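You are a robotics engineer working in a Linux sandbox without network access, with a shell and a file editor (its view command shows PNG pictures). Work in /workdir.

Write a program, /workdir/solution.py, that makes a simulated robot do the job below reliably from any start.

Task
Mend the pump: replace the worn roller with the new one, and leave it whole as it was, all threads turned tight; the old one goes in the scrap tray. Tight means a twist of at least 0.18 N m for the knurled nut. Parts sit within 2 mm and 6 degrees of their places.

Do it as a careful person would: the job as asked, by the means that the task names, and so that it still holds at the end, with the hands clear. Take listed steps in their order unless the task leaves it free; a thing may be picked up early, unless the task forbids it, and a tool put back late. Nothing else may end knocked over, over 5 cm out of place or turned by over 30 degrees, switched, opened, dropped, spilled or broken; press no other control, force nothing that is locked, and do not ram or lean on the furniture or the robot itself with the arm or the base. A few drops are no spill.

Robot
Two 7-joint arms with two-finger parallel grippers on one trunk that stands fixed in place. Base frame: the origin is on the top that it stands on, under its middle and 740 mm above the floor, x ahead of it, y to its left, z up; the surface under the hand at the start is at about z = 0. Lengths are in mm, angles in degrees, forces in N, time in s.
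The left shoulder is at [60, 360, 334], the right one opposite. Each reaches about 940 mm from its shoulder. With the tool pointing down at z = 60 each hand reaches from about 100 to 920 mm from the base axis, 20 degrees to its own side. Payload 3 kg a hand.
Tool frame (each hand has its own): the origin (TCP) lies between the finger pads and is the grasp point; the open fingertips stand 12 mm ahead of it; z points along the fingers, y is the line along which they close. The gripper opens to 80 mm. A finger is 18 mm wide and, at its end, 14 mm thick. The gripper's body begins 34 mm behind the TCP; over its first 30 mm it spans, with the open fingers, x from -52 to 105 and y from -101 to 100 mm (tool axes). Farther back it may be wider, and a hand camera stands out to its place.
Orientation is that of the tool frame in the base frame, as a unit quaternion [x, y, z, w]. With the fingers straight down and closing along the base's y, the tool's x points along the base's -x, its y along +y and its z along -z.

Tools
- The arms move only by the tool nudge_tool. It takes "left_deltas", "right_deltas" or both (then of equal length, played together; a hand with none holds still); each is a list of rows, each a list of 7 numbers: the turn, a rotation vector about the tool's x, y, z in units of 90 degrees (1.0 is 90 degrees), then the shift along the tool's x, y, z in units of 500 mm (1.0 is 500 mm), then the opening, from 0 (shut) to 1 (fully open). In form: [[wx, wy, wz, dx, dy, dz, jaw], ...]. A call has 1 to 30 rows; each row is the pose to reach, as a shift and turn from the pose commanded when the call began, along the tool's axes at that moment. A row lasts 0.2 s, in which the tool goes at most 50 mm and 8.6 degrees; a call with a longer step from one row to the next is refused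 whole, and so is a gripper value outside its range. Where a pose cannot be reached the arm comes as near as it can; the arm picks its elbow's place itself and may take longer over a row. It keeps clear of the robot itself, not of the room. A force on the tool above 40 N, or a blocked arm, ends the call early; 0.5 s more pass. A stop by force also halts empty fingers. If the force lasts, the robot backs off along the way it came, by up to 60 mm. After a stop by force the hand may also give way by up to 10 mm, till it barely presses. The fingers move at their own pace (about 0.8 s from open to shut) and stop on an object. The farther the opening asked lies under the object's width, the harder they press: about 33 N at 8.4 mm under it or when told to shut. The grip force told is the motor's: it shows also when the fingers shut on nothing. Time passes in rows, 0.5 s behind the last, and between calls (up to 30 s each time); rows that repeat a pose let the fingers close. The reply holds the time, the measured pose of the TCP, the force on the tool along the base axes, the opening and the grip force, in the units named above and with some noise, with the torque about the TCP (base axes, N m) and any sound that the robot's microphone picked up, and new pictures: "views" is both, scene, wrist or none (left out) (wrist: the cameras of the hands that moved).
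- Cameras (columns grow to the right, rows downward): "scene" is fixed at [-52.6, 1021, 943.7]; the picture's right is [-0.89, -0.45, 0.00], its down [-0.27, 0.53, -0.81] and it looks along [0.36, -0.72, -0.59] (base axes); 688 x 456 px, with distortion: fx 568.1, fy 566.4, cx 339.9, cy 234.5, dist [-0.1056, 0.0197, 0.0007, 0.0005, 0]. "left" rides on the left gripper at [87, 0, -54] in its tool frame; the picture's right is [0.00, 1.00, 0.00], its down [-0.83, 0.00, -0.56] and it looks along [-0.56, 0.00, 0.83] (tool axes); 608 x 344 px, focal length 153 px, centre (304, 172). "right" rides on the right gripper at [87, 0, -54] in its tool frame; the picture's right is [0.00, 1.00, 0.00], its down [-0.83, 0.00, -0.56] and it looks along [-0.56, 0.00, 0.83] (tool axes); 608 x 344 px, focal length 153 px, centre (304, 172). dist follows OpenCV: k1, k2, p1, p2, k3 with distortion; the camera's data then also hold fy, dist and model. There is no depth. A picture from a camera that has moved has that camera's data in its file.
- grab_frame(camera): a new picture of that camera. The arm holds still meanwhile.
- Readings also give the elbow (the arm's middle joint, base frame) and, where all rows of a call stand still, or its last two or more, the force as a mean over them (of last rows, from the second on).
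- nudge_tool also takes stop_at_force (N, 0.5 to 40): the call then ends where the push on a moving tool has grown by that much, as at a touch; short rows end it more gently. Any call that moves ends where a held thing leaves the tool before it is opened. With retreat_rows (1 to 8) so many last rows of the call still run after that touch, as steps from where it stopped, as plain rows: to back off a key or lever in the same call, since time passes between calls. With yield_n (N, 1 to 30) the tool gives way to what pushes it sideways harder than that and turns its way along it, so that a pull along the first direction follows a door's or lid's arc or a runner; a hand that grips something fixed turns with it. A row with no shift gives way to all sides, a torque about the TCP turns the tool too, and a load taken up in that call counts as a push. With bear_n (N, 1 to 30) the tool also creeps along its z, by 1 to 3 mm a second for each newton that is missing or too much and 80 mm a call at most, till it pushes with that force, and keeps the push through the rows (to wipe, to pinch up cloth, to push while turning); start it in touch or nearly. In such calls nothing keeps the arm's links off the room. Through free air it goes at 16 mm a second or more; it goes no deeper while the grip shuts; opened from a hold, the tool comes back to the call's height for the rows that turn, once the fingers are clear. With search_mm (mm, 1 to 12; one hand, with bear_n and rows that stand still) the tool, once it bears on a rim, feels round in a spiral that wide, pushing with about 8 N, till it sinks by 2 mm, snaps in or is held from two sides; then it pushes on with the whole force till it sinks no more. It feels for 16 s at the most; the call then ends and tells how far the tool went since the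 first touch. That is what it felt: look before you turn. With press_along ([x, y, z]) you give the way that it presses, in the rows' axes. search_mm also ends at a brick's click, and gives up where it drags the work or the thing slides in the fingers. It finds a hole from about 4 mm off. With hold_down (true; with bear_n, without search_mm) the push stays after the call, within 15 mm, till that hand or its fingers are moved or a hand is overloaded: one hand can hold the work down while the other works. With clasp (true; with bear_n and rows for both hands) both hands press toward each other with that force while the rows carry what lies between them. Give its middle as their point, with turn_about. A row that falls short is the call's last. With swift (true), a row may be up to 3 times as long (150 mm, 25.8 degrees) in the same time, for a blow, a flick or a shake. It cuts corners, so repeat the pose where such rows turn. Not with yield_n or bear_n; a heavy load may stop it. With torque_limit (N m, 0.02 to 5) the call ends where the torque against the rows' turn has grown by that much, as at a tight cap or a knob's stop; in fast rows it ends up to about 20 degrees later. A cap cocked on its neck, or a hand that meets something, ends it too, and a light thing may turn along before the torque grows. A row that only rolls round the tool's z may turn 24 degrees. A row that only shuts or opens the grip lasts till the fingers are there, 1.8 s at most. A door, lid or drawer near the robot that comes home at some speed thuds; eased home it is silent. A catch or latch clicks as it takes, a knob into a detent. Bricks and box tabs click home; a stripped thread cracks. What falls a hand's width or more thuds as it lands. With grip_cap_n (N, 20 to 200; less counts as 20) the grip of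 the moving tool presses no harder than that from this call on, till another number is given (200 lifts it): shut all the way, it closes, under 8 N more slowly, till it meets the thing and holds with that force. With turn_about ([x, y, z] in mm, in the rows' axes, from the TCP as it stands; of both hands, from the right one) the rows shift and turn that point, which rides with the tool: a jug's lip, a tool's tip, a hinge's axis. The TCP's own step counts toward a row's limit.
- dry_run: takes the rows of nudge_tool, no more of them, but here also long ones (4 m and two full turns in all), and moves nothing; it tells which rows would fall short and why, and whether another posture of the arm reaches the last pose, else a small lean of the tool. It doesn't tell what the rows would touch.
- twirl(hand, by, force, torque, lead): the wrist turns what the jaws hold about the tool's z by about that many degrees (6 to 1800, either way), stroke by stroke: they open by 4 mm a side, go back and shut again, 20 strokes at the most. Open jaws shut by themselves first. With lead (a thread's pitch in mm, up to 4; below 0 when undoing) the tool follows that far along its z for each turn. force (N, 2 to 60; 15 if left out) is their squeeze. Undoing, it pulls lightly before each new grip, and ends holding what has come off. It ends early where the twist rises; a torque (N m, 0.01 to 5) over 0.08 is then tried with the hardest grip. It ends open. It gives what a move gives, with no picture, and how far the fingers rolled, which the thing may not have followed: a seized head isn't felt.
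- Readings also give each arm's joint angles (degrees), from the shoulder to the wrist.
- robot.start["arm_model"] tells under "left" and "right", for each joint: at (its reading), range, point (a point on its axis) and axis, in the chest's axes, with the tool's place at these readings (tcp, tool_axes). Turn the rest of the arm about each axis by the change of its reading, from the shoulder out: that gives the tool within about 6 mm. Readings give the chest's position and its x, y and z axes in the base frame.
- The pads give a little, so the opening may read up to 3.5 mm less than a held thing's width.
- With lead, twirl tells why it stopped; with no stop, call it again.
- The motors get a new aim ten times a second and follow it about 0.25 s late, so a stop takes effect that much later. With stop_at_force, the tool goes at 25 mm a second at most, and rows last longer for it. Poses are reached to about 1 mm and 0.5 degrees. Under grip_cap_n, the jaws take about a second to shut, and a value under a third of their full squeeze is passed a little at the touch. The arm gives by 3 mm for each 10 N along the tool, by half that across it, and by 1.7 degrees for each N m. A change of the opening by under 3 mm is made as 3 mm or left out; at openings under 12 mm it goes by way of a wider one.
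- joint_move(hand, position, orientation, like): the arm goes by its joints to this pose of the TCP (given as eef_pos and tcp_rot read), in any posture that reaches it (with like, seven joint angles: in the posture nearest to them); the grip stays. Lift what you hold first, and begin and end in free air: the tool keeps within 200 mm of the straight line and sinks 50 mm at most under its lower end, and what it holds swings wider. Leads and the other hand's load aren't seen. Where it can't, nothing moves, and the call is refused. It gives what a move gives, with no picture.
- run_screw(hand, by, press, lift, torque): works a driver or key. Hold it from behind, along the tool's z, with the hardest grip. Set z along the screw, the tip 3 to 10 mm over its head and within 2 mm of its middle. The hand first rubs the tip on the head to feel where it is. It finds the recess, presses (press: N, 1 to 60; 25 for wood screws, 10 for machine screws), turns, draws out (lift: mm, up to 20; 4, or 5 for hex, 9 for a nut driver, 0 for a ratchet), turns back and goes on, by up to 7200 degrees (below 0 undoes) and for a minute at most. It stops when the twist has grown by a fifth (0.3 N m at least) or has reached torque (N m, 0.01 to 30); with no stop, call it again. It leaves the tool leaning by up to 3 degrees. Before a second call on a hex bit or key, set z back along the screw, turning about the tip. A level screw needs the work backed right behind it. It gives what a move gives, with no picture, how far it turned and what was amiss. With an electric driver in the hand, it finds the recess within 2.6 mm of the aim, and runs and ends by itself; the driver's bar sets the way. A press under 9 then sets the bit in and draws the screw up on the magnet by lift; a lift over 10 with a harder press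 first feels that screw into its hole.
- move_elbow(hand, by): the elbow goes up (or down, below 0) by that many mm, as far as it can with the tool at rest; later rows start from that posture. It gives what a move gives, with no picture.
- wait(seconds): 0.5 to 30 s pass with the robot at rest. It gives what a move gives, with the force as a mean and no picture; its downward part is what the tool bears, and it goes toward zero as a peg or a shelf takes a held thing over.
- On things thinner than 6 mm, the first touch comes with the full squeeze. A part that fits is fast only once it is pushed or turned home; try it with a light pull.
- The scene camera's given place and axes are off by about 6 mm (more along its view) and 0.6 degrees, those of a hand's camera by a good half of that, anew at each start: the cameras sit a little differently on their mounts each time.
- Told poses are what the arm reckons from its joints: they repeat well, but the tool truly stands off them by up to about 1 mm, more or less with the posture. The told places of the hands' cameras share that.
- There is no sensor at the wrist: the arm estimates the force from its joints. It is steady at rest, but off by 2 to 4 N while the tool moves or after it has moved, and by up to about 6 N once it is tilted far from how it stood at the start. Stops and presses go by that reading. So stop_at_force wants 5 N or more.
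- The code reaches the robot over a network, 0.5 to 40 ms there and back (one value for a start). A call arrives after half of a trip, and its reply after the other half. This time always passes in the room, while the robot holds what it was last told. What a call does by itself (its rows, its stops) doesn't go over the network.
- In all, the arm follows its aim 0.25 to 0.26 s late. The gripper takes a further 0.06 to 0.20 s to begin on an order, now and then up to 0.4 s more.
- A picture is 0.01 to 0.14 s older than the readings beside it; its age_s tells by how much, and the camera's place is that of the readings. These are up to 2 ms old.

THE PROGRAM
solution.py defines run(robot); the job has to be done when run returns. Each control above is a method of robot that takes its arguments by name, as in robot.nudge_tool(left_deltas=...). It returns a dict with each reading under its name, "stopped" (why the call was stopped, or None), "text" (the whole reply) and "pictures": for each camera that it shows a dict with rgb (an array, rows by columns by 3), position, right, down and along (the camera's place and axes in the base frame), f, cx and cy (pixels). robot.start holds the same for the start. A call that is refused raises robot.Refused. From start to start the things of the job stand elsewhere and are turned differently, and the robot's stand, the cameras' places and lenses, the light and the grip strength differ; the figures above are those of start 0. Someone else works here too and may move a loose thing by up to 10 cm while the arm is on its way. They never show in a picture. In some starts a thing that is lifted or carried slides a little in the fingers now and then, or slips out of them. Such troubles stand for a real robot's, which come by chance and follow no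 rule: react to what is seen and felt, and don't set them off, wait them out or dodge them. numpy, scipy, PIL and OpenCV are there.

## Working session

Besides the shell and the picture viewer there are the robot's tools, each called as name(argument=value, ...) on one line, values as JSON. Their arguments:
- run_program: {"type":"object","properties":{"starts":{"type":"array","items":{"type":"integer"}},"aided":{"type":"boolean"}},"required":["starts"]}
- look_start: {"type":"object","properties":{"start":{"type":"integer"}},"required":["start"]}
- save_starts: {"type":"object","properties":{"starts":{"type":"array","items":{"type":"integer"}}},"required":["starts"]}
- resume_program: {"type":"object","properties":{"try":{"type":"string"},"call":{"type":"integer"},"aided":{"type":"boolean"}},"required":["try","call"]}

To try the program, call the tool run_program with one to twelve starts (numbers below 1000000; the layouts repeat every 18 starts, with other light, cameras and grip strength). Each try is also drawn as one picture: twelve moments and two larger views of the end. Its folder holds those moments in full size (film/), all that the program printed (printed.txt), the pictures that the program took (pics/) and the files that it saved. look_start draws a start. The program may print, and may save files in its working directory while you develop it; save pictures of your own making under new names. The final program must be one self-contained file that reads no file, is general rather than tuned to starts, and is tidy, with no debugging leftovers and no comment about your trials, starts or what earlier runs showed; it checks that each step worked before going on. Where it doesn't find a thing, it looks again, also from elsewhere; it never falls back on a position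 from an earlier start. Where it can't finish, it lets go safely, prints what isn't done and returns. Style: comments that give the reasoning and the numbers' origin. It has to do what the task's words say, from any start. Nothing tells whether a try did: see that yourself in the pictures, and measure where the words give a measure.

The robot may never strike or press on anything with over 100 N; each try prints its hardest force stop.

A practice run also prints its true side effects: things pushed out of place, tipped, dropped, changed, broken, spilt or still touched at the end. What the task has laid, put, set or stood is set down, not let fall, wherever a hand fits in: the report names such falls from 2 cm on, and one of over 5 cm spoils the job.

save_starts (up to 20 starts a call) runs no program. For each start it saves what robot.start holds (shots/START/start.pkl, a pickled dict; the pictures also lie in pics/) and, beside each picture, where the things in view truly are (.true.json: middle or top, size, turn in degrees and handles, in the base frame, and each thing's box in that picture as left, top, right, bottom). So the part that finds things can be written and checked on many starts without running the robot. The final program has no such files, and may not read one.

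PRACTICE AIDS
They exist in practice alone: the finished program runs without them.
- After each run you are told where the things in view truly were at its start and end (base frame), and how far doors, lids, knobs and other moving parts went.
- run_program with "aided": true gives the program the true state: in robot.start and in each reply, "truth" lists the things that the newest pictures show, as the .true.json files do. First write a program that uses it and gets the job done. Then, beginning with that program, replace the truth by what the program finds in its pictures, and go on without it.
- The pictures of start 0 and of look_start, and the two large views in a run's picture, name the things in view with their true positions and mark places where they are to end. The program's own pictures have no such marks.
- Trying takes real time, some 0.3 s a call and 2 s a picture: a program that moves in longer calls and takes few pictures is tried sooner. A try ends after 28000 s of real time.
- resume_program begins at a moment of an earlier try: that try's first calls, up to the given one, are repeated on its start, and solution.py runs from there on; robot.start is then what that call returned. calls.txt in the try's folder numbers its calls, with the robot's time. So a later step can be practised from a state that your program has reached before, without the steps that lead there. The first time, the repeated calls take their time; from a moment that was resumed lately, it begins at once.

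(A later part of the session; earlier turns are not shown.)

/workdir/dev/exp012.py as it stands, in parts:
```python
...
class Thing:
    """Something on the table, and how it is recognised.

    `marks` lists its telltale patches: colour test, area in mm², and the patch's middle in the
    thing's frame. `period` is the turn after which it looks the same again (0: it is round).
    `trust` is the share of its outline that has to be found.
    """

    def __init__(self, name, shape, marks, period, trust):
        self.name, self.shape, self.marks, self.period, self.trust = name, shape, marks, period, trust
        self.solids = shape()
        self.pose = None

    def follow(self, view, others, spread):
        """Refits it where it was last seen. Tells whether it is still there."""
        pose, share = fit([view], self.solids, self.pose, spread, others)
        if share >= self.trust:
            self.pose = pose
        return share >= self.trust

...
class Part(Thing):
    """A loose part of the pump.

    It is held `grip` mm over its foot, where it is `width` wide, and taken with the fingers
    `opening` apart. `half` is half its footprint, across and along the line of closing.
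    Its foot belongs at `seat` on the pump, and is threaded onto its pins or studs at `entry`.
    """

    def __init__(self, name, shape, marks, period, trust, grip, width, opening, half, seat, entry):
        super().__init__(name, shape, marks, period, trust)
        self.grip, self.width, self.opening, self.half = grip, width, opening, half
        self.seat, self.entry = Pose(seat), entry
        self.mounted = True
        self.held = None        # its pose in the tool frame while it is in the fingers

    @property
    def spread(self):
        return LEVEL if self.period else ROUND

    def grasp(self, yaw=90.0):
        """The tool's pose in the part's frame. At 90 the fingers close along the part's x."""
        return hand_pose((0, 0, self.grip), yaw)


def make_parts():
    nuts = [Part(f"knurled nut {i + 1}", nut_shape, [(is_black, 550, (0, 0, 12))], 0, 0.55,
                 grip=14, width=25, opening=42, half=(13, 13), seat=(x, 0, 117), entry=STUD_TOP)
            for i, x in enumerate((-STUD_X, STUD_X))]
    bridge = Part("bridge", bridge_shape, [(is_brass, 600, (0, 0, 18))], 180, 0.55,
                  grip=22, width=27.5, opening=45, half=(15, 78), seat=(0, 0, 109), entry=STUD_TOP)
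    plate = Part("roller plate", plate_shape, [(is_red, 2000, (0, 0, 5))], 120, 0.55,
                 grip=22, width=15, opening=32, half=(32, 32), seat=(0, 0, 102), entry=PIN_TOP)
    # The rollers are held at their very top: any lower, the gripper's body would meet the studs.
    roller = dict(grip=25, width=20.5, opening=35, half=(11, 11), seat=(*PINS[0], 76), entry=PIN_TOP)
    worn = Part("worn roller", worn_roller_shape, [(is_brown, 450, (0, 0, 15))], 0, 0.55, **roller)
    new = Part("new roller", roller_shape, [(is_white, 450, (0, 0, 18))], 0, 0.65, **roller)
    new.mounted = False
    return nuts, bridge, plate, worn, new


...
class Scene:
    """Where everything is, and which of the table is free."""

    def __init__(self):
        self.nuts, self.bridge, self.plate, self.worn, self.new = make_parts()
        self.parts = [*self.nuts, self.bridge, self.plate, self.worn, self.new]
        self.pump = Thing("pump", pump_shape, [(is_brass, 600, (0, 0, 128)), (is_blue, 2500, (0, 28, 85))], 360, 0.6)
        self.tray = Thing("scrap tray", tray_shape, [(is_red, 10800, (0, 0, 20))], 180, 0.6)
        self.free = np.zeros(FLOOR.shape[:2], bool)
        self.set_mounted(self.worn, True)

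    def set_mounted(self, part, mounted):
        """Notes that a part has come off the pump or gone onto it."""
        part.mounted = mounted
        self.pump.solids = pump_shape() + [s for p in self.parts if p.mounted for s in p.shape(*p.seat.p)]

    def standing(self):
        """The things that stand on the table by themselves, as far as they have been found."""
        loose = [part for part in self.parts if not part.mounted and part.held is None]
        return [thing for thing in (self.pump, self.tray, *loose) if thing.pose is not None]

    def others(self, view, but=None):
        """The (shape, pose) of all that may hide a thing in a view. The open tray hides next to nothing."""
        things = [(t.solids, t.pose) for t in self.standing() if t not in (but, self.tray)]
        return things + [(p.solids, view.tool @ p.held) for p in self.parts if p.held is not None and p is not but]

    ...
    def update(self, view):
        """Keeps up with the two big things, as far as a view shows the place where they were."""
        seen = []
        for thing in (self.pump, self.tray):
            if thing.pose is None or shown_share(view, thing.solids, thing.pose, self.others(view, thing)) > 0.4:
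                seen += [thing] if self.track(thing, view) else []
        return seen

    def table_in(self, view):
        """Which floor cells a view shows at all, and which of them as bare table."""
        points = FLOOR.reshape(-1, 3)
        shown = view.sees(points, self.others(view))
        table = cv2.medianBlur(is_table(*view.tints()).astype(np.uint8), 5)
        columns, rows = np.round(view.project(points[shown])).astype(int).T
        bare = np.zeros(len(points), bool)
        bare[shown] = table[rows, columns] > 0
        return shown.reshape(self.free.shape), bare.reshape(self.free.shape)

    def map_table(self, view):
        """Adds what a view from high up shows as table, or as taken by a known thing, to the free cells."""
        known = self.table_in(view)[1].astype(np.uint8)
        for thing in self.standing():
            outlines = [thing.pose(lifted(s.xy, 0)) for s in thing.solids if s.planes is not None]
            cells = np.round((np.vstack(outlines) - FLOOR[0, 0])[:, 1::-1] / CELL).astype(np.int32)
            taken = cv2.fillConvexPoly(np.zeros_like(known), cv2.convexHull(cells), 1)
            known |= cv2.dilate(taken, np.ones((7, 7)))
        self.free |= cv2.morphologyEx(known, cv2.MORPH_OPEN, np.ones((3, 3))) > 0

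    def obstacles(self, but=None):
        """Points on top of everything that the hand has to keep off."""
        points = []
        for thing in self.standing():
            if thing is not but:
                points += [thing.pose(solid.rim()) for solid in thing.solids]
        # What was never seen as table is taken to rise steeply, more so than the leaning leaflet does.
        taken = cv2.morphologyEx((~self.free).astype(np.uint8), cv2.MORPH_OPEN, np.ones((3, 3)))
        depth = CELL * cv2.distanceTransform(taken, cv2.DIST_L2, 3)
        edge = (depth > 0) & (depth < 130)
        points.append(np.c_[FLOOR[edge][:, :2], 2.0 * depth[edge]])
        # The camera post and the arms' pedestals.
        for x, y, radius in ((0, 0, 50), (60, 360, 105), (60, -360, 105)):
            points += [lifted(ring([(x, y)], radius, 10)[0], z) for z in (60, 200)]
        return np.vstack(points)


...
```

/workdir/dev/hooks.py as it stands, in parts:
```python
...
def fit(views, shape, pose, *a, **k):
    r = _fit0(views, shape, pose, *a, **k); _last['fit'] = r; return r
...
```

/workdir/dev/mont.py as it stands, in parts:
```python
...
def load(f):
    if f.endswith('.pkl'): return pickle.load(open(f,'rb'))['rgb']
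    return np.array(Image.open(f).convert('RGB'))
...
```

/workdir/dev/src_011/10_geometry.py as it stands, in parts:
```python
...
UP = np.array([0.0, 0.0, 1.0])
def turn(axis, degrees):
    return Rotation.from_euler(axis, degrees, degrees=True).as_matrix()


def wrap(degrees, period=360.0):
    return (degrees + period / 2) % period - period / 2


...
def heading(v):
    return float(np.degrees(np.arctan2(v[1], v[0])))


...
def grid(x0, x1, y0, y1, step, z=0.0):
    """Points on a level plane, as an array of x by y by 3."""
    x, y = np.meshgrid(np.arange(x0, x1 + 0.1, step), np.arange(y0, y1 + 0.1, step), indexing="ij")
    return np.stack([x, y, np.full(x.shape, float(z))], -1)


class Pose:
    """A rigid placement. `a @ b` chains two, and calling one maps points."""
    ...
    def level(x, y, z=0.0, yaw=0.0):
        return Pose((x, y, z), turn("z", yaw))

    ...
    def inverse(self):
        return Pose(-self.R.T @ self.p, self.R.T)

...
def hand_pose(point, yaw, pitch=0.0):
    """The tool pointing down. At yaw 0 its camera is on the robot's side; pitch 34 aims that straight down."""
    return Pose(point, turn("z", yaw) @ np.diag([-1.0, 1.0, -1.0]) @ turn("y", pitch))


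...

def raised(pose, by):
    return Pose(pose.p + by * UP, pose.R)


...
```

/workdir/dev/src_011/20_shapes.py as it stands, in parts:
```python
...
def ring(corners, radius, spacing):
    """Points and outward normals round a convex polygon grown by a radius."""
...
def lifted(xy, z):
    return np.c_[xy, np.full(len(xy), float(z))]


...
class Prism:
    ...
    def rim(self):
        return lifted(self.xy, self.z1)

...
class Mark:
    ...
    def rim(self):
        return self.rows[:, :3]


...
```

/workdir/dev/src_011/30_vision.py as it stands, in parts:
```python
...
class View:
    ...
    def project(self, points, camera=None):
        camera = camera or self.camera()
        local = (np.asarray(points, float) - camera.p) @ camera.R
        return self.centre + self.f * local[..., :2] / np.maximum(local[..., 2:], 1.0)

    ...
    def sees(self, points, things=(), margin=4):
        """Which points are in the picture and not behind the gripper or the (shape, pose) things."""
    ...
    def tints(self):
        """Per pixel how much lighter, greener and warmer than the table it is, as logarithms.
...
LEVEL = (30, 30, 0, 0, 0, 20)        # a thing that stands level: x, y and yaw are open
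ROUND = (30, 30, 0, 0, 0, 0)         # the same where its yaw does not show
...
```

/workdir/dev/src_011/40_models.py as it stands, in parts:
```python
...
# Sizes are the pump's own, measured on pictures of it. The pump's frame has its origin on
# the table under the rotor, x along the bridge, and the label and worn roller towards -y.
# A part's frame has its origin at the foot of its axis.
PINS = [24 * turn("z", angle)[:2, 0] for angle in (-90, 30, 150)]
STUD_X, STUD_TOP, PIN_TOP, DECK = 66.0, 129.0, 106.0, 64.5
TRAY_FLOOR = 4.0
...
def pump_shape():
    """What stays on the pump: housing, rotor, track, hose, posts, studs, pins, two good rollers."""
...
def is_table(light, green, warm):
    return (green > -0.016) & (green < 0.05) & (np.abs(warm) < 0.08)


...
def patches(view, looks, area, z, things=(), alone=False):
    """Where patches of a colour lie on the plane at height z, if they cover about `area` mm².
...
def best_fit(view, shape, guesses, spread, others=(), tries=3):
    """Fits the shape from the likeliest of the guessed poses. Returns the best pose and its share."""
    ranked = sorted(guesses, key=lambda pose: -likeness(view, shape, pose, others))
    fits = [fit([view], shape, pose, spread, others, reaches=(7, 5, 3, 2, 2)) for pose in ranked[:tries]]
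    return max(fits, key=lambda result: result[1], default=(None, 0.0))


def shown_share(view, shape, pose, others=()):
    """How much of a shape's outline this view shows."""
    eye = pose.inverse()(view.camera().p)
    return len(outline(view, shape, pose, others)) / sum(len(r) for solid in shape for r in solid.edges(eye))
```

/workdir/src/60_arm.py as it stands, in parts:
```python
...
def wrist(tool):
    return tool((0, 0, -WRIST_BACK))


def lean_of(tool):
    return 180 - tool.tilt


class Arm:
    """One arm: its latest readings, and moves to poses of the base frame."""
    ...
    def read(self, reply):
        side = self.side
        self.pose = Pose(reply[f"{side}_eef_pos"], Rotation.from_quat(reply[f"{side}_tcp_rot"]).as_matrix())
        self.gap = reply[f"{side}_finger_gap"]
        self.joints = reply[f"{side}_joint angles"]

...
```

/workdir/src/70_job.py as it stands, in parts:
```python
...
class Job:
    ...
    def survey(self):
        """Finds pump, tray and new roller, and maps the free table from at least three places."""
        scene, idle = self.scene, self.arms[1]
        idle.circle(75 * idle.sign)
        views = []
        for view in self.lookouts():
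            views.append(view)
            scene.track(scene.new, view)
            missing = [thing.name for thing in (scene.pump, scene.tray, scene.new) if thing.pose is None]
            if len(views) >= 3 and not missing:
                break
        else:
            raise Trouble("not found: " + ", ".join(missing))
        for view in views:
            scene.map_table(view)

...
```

View /tmp/m.png

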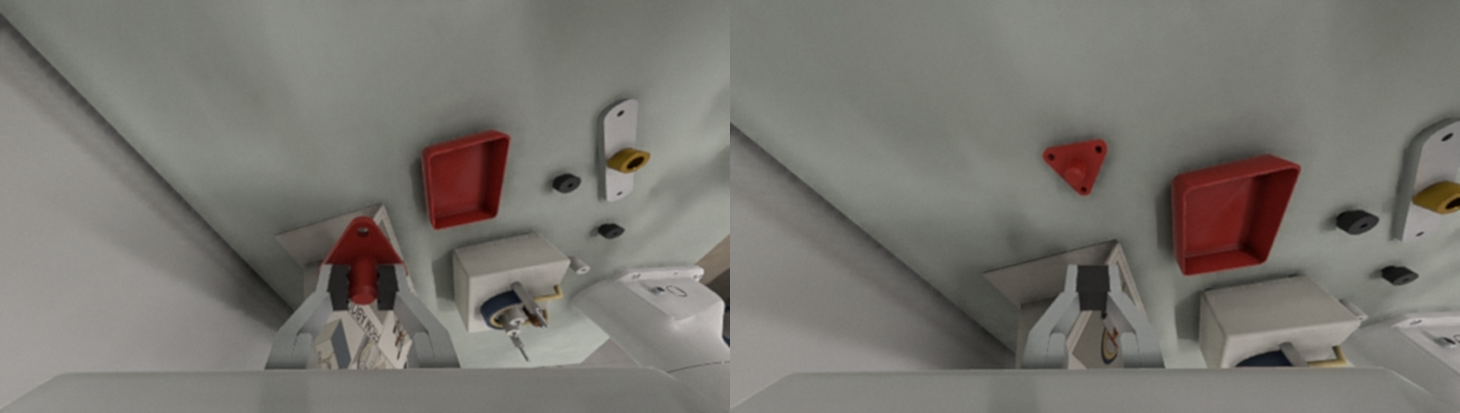

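```bash
cd /workdir && cp -r src dev/src_017 && cat > src/50_scene.py <<'E'


# ---------------------------------------------------------------- the things

class Thing:
    """Something on the table, and how it is recognised.

    `marks` lists its telltale patches: colour test, area in mm², and the patch's middle in the
    thing's frame. `period` is the turn after which it looks the same again (0: it is round).
    `trust` is the share of its outline that has to be found, and `spread` is as for `fit`.
    """

    def __init__(self, name, shape, marks, period, trust, spread=None):
        self.name, self.shape, self.marks, self.period, self.trust = name, shape, marks, period, trust
        self.spread = spread or (LEVEL if period else ROUND)
        self.solids = shape()
        self.pose = None

    def ways_to_lie(self):
        """For each way that it may lie now: its poses on the table at all turns that differ, and their spread."""
        return [([Pose.level(0, 0, 0, yaw) for yaw in range(0, self.period or 1, 8)], self.spread)]

    def follow(self, view, others):
        """Refits it where it was last seen. Tells whether it is still there."""
        pose, share = fit([view], self.solids, self.pose, self.spread, others)
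        if share >= self.trust:
            self.pose = pose
        return share >= self.trust

    def search(self, view, others, places):
        """Tries it at all the places that a function finds for its marks. Tells whether it was found."""
        results = []
        for looks, area, mark in self.marks:
            for point in places(looks, area, mark[2]):
                for poses, spread in self.ways_to_lie():
                    guesses = [Pose(point - pose(mark) * (1, 1, 0)) @ pose for pose in poses]
                    results.append(best_fit(view, self.solids, guesses, spread, others))
        results = [r for r in results if r[1] >= self.trust and shown_share(view, self.solids, r[0], others) > 0.4]
        if results:
            pose = max(results, key=lambda result: result[1])[0]
            # Of the turns that look alike, keep the one nearest to how it stood.
            if self.period and self.pose is not None and is_upright(pose):
                spin = self.pose.yaw - pose.yaw
                pose = pose @ Pose.level(0, 0, 0, spin - wrap(spin, self.period))
            self.pose = pose
        return bool(results)


# The hand can pitch this far before the camera, or the back of the gripper, meets the table.
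PITCH_DOWN, PITCH_UP = -22.0, 50.0


class Part(Thing):
    """A loose part of the pump.

    It is held `grip` mm over its foot, where it is `width` wide, and taken with the fingers
    `opening` apart. `half` is half its footprint, across and along the line of closing.
    Its foot belongs at `seat` on the pump, and is threaded onto its pins or studs at `entry`.
    After a fall it may lie tipped about its x by one of `tilts`, and is then held at `waist`.
    """

    def __init__(self, name, shape, marks, period, trust, grip, width, opening, half, seat, entry, tilts, waist):
        super().__init__(name, shape, marks, period, trust)
        self.grip, self.width, self.opening, self.half = grip, width, opening, half
        self.seat, self.entry, self.tilts, self.waist = Pose(seat), entry, tilts, waist
        self.hull = np.vstack([lifted(s.xy, z) for s in self.solids if s.planes is not None for z in (s.z0, s.z1)])
        self.mounted = True
        self.lift = 0.0         # how far over its seat it is while mounted
        self.fallen = False     # whether it is open how it lies
        self.held = None        # its pose in the tool frame while it is in the fingers
        self.arm = None         # the arm that it was set down for

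    def resting(self, R):
        """Its pose, turned like this, with its lowest point on the table."""
        return Pose(-(self.hull @ R.T)[:, 2].min() * UP, R)

    def ways_to_lie(self):
        ways = super().ways_to_lie()
        for tilt in self.tilts if self.fallen else ():
            rest = self.resting(turn("x", -tilt))
            ways.append(([Pose.level(0, 0, 0, yaw) @ rest for yaw in range(0, 360, 10)], LEVEL))
        return ways

    def grasp(self, yaw=90.0, pitch=0.0):
        """The tool's pose in the part's frame. At 90 the fingers close along the part's x."""
        return hand_pose((0, 0, self.grip), yaw, pitch)

    def tipped_grasps(self, pose):
        """Tool poses on the part lying tipped, each with how far the hand leans toward the part's top."""
        point = pose((0, 0, self.waist))
        # The corners of the fingertips are 15 mm from the TCP.
        point[2] = max(point[2], pose(self.hull)[:, 2].min() + 17)
        for yaw, pitch in ((90, PITCH_UP), (270, PITCH_DOWN), (90, 25), (90, 0), (270, 0)):
            # The plate overhangs its stub, so the fingers have to come in under it.
            if not self.period or pose.tilt - abs(pitch) < 97:
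                yield hand_pose(point, pose.yaw + yaw, pitch), abs(pitch)


def make_parts():
    nuts = [Part(f"knurled nut {i + 1}", nut_shape, [(is_black, 550, (0, 0, 12))], 0, 0.55,
                 grip=17, width=25, opening=42, half=(13, 13), seat=(x, 0, 117), entry=STUD_TOP,
                 tilts=(54, 90, 180), waist=12)
            for i, x in enumerate((-STUD_X, STUD_X))]
    bridge = Part("bridge", bridge_shape, [(is_brass, 600, (0, 0, 18))], 180, 0.55,
                  grip=22, width=27.5, opening=45, half=(15, 78), seat=(0, 0, 109), entry=STUD_TOP,
                  tilts=(93,), waist=23)
    plate = Part("roller plate", plate_shape, [(is_red, 2000, (0, 0, 5))], 120, 0.55,
                 grip=22, width=15, opening=32, half=(32, 32), seat=(0, 0, 102), entry=PIN_TOP,
                 tilts=(121,), waist=23)
    # The rollers are held at their very top: any lower, the gripper's body would meet the studs.
    roller = dict(grip=25, width=20.5, opening=35, half=(11, 11), seat=(*PINS[0], 76), entry=PIN_TOP,
                  tilts=(90,), waist=17)
    worn = Part("worn roller", worn_roller_shape, [(is_brown, 450, (0, 0, 15))], 0, 0.55, **roller)
    new = Part("new roller", roller_shape, [(is_white, 450, (0, 0, 18))], 0, 0.65, **roller)
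    new.mounted = False
    return nuts, bridge, plate, worn, new


# The pump stands level, but the arm's own errors make it seem a little raised or tilted.
STANDING = (30, 30, 1.5, 0.3, 0.3, 20)
CELL = 10
FLOOR = grid(0, 700, -600, 600, CELL)


def is_over(thing, point, half):
    """Whether a point lies over a rectangle round a thing's middle."""
    return bool(np.all(np.abs(thing.pose.inverse()(point)[:2]) < half))


class Scene:
    """Where everything is, and which of the table is free."""

    def __init__(self):
        self.nuts, self.bridge, self.plate, self.worn, self.new = make_parts()
        self.parts = [*self.nuts, self.bridge, self.plate, self.worn, self.new]
        self.pump = Thing("pump", pump_shape, [(is_brass, 600, (0, 0, 128)), (is_blue, 2500, (0, 28, 85))],
                          360, 0.6, STANDING)
        self.tray = Thing("scrap tray", tray_shape, [(is_red, 10800, (0, 0, 20))], 180, 0.6)
        self.free = np.zeros(FLOOR.shape[:2], bool)
        self.set_mounted(self.worn, True)

    def set_mounted(self, part, mounted):
        """Notes that a part has come off the pump or gone onto it."""
        part.mounted = mounted
        self.pump.solids = pump_shape() + [s for p in self.parts if p.mounted for s in p.shape(*p.seat.p)]

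    def standing(self):
        """The things that stand on the table by themselves, as far as they have been found."""
        loose = [part for part in self.parts if not part.mounted and part.held is None]
        return [thing for thing in (self.pump, self.tray, *loose) if thing.pose is not None]

    def others(self, view, but=None):
        """The (shape, pose) of all that may hide a thing in a view. The open tray hides next to nothing."""
        things = [(t.solids, t.pose) for t in self.standing() if t not in (but, self.tray)]
        return things + [(p.solids, view.tool @ p.held) for p in self.parts if p.held is not None and p is not but]

    def track(self, thing, view):
        """Finds a thing in a view: where it was, or else wherever it has been moved to or has fallen."""
        others, fallen = self.others(view, thing), thing in self.parts and thing.fallen
        if thing.pose is not None and not fallen and thing.follow(view, others):
            return True

        def places(looks, area, z):
            # The white roller is told from other white by the table round it.
            for point in patches(view, looks, area, z, others, alone=thing is self.new):
                yield point * (1, 1, 0) + TRAY_FLOOR * UP * (fallen and is_over(self.tray, point, (55, 40)))
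            for point in patches(view, looks, area, DECK + z, others) if fallen else ():
                if is_over(self.pump, point, (100, 70)):
                    yield point - z * UP

        return thing.search(view, others, places)

    def update(self, view):
        """Keeps up with the two big things, as far as a view shows the place where they were."""
        seen = []
        for thing in (self.pump, self.tray):
            if thing.pose is None or shown_share(view, thing.solids, thing.pose, self.others(view, thing)) > 0.4:
                seen += [thing] if self.track(thing, view) else []
        return seen

    def table_in(self, view):
        """Which floor cells a view shows at all, and which of them as bare table."""
        points = FLOOR.reshape(-1, 3)
        shown = view.sees(points, self.others(view))
        table = cv2.medianBlur(is_table(*view.tints()).astype(np.uint8), 5)
        columns, rows = np.round(view.project(points[shown])).astype(int).T
        bare = np.zeros(len(points), bool)
        bare[shown] = table[rows, columns] > 0
        return shown.reshape(self.free.shape), bare.reshape(self.free.shape)

    def map_table(self, view):
        """Adds what a view from high up shows as table, or as taken by a known thing, to the free cells."""
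        known = self.table_in(view)[1].astype(np.uint8)
        for thing in self.standing():
            outlines = [thing.pose(lifted(s.xy, 0)) for s in thing.solids if s.planes is not None]
            cells = np.round((np.vstack(outlines) - FLOOR[0, 0])[:, 1::-1] / CELL).astype(np.int32)
            taken = cv2.fillConvexPoly(np.zeros_like(known), cv2.convexHull(cells), 1)
            known |= cv2.dilate(taken, np.ones((7, 7)))
        self.free |= cv2.morphologyEx(known, cv2.MORPH_OPEN, np.ones((3, 3))) > 0

    def obstacles(self, but=None):
        """Points on top of everything that the hand has to keep off."""
        points = []
        for thing in self.standing():
            if thing is not but:
                points += [thing.pose(solid.rim()) for solid in thing.solids]
        # What was never seen as table is taken for the leaflet. That leans away from the robot, rising by
        # at most 2 mm for each mm up to 265. Its sides are sheer, and up to 20 degrees off the x axis.
        taken = cv2.morphologyEx((~self.free).astype(np.uint8), cv2.MORPH_OPEN, np.ones((3, 3)))
        depth = np.zeros(taken.shape)
        for row in range(1, len(taken)):
            depth[row] = (depth[row - 1] + CELL) * taken[row]
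        height = np.minimum(2 * cv2.dilate(depth, np.ones((3, 11))), 270)
        near = cv2.dilate(taken, np.ones((3, 5))) > 0
        points.append(np.c_[FLOOR[near][:, :2], height[near]])
        # The camera post and the arms' pedestals.
        for x, y, radius in ((0, 0, 50), (60, 360, 105), (60, -360, 105)):
            points += [lifted(ring([(x, y)], radius, 10)[0], z) for z in (60, 200)]
        return np.vstack(points)


def clearance(tool, opening, obstacles, load=None):
    """The least distance between the hand, come down to this pose, and the obstacles.

    The hand is a few boxes (x0, x1, y0, y1, front) that reach back without end: fingertips,
    knuckles, body, cable, camera, wrist. Heights are known best, so room ahead counts threefold.
    """
    half = opening / 2
    boxes = [(-10, 10, -half - 15, half + 15, 12), (-11, 11, -half - 28, half + 28, -10), (-30, 30, -102, 102, -34),
             (-52, 0, -40, 40, -45), (0, 106, -20, 20, -38), (-90, 90, -90, 90, -105)]
    if load is not None:
        boxes.append((-load.half[0], load.half[0], -load.half[1], load.half[1], load.grip))
    near = obstacles[np.abs(obstacles[:, :2] - tool.p[:2]).max(1) < 160 + 3 * lean_of(tool)]
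    # A leaning hand passes under the top of what is tall, and would meet its side.
    if lean_of(tool) > 10:
        near = np.vstack([near[near[:, 2] > drop] - drop * UP for drop in range(0, 270, 30)])
    x, y, z = tool.inverse()(near).T
    return min(np.max([x0 - x, x - x1, y0 - y, y - y1, 3 * (z - front)], 0).min(initial=99.0)
               for x0, x1, y0, y1, front in boxes)
E
python3 - <<'E'
import re
p='/workdir/src/10_geometry.py'; s=open(p).read()
s=s.replace('''def raised(pose, by):''','''def hand_pitch(tool):
    return heading((-tool.R[2, 2], tool.R[2, 0]))


def lean_of(tool):
    return 180 - tool.tilt


def is_upright(pose):
    return pose.tilt < 5


def backed(tool, by):
    return tool @ Pose((0, 0, -by))


def raised(pose, by):''')
open(p,'w').write(s)
p='/workdir/src/60_arm.py'; s=open(p).read()
s=s.replace('''def lean_of(tool):
    return 180 - tool.tilt


''','')
open(p,'w').write(s)
E
```

```text
(no output)
```

```bash
cd /workdir && wc -l src/*.py && grep -n "def lean_of\|def hand_pitch\|def backed\|def is_upright" src/*.py && grep -n "tipped_grasps\|def is_over" src/*.py && diff -q src dev/src_017
```

```text
  107 src/10_geometry.py
  139 src/20_shapes.py
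  187 src/30_vision.py
  130 src/40_models.py
  239 src/50_scene.py
  194 src/60_arm.py
  502 src/70_job.py
 1498 total
src/10_geometry.py:82:def hand_pitch(tool):
src/10_geometry.py:86:def lean_of(tool):
src/10_geometry.py:90:def is_upright(pose):
src/10_geometry.py:94:def backed(tool, by):
src/50_scene.py:88:    def tipped_grasps(self, pose):
src/50_scene.py:125:def is_over(thing, point, half):
Files src/10_geometry.py and dev/src_017/10_geometry.py differ
Files src/50_scene.py and dev/src_017/50_scene.py differ
Files src/60_arm.py and dev/src_017/60_arm.py differ
```

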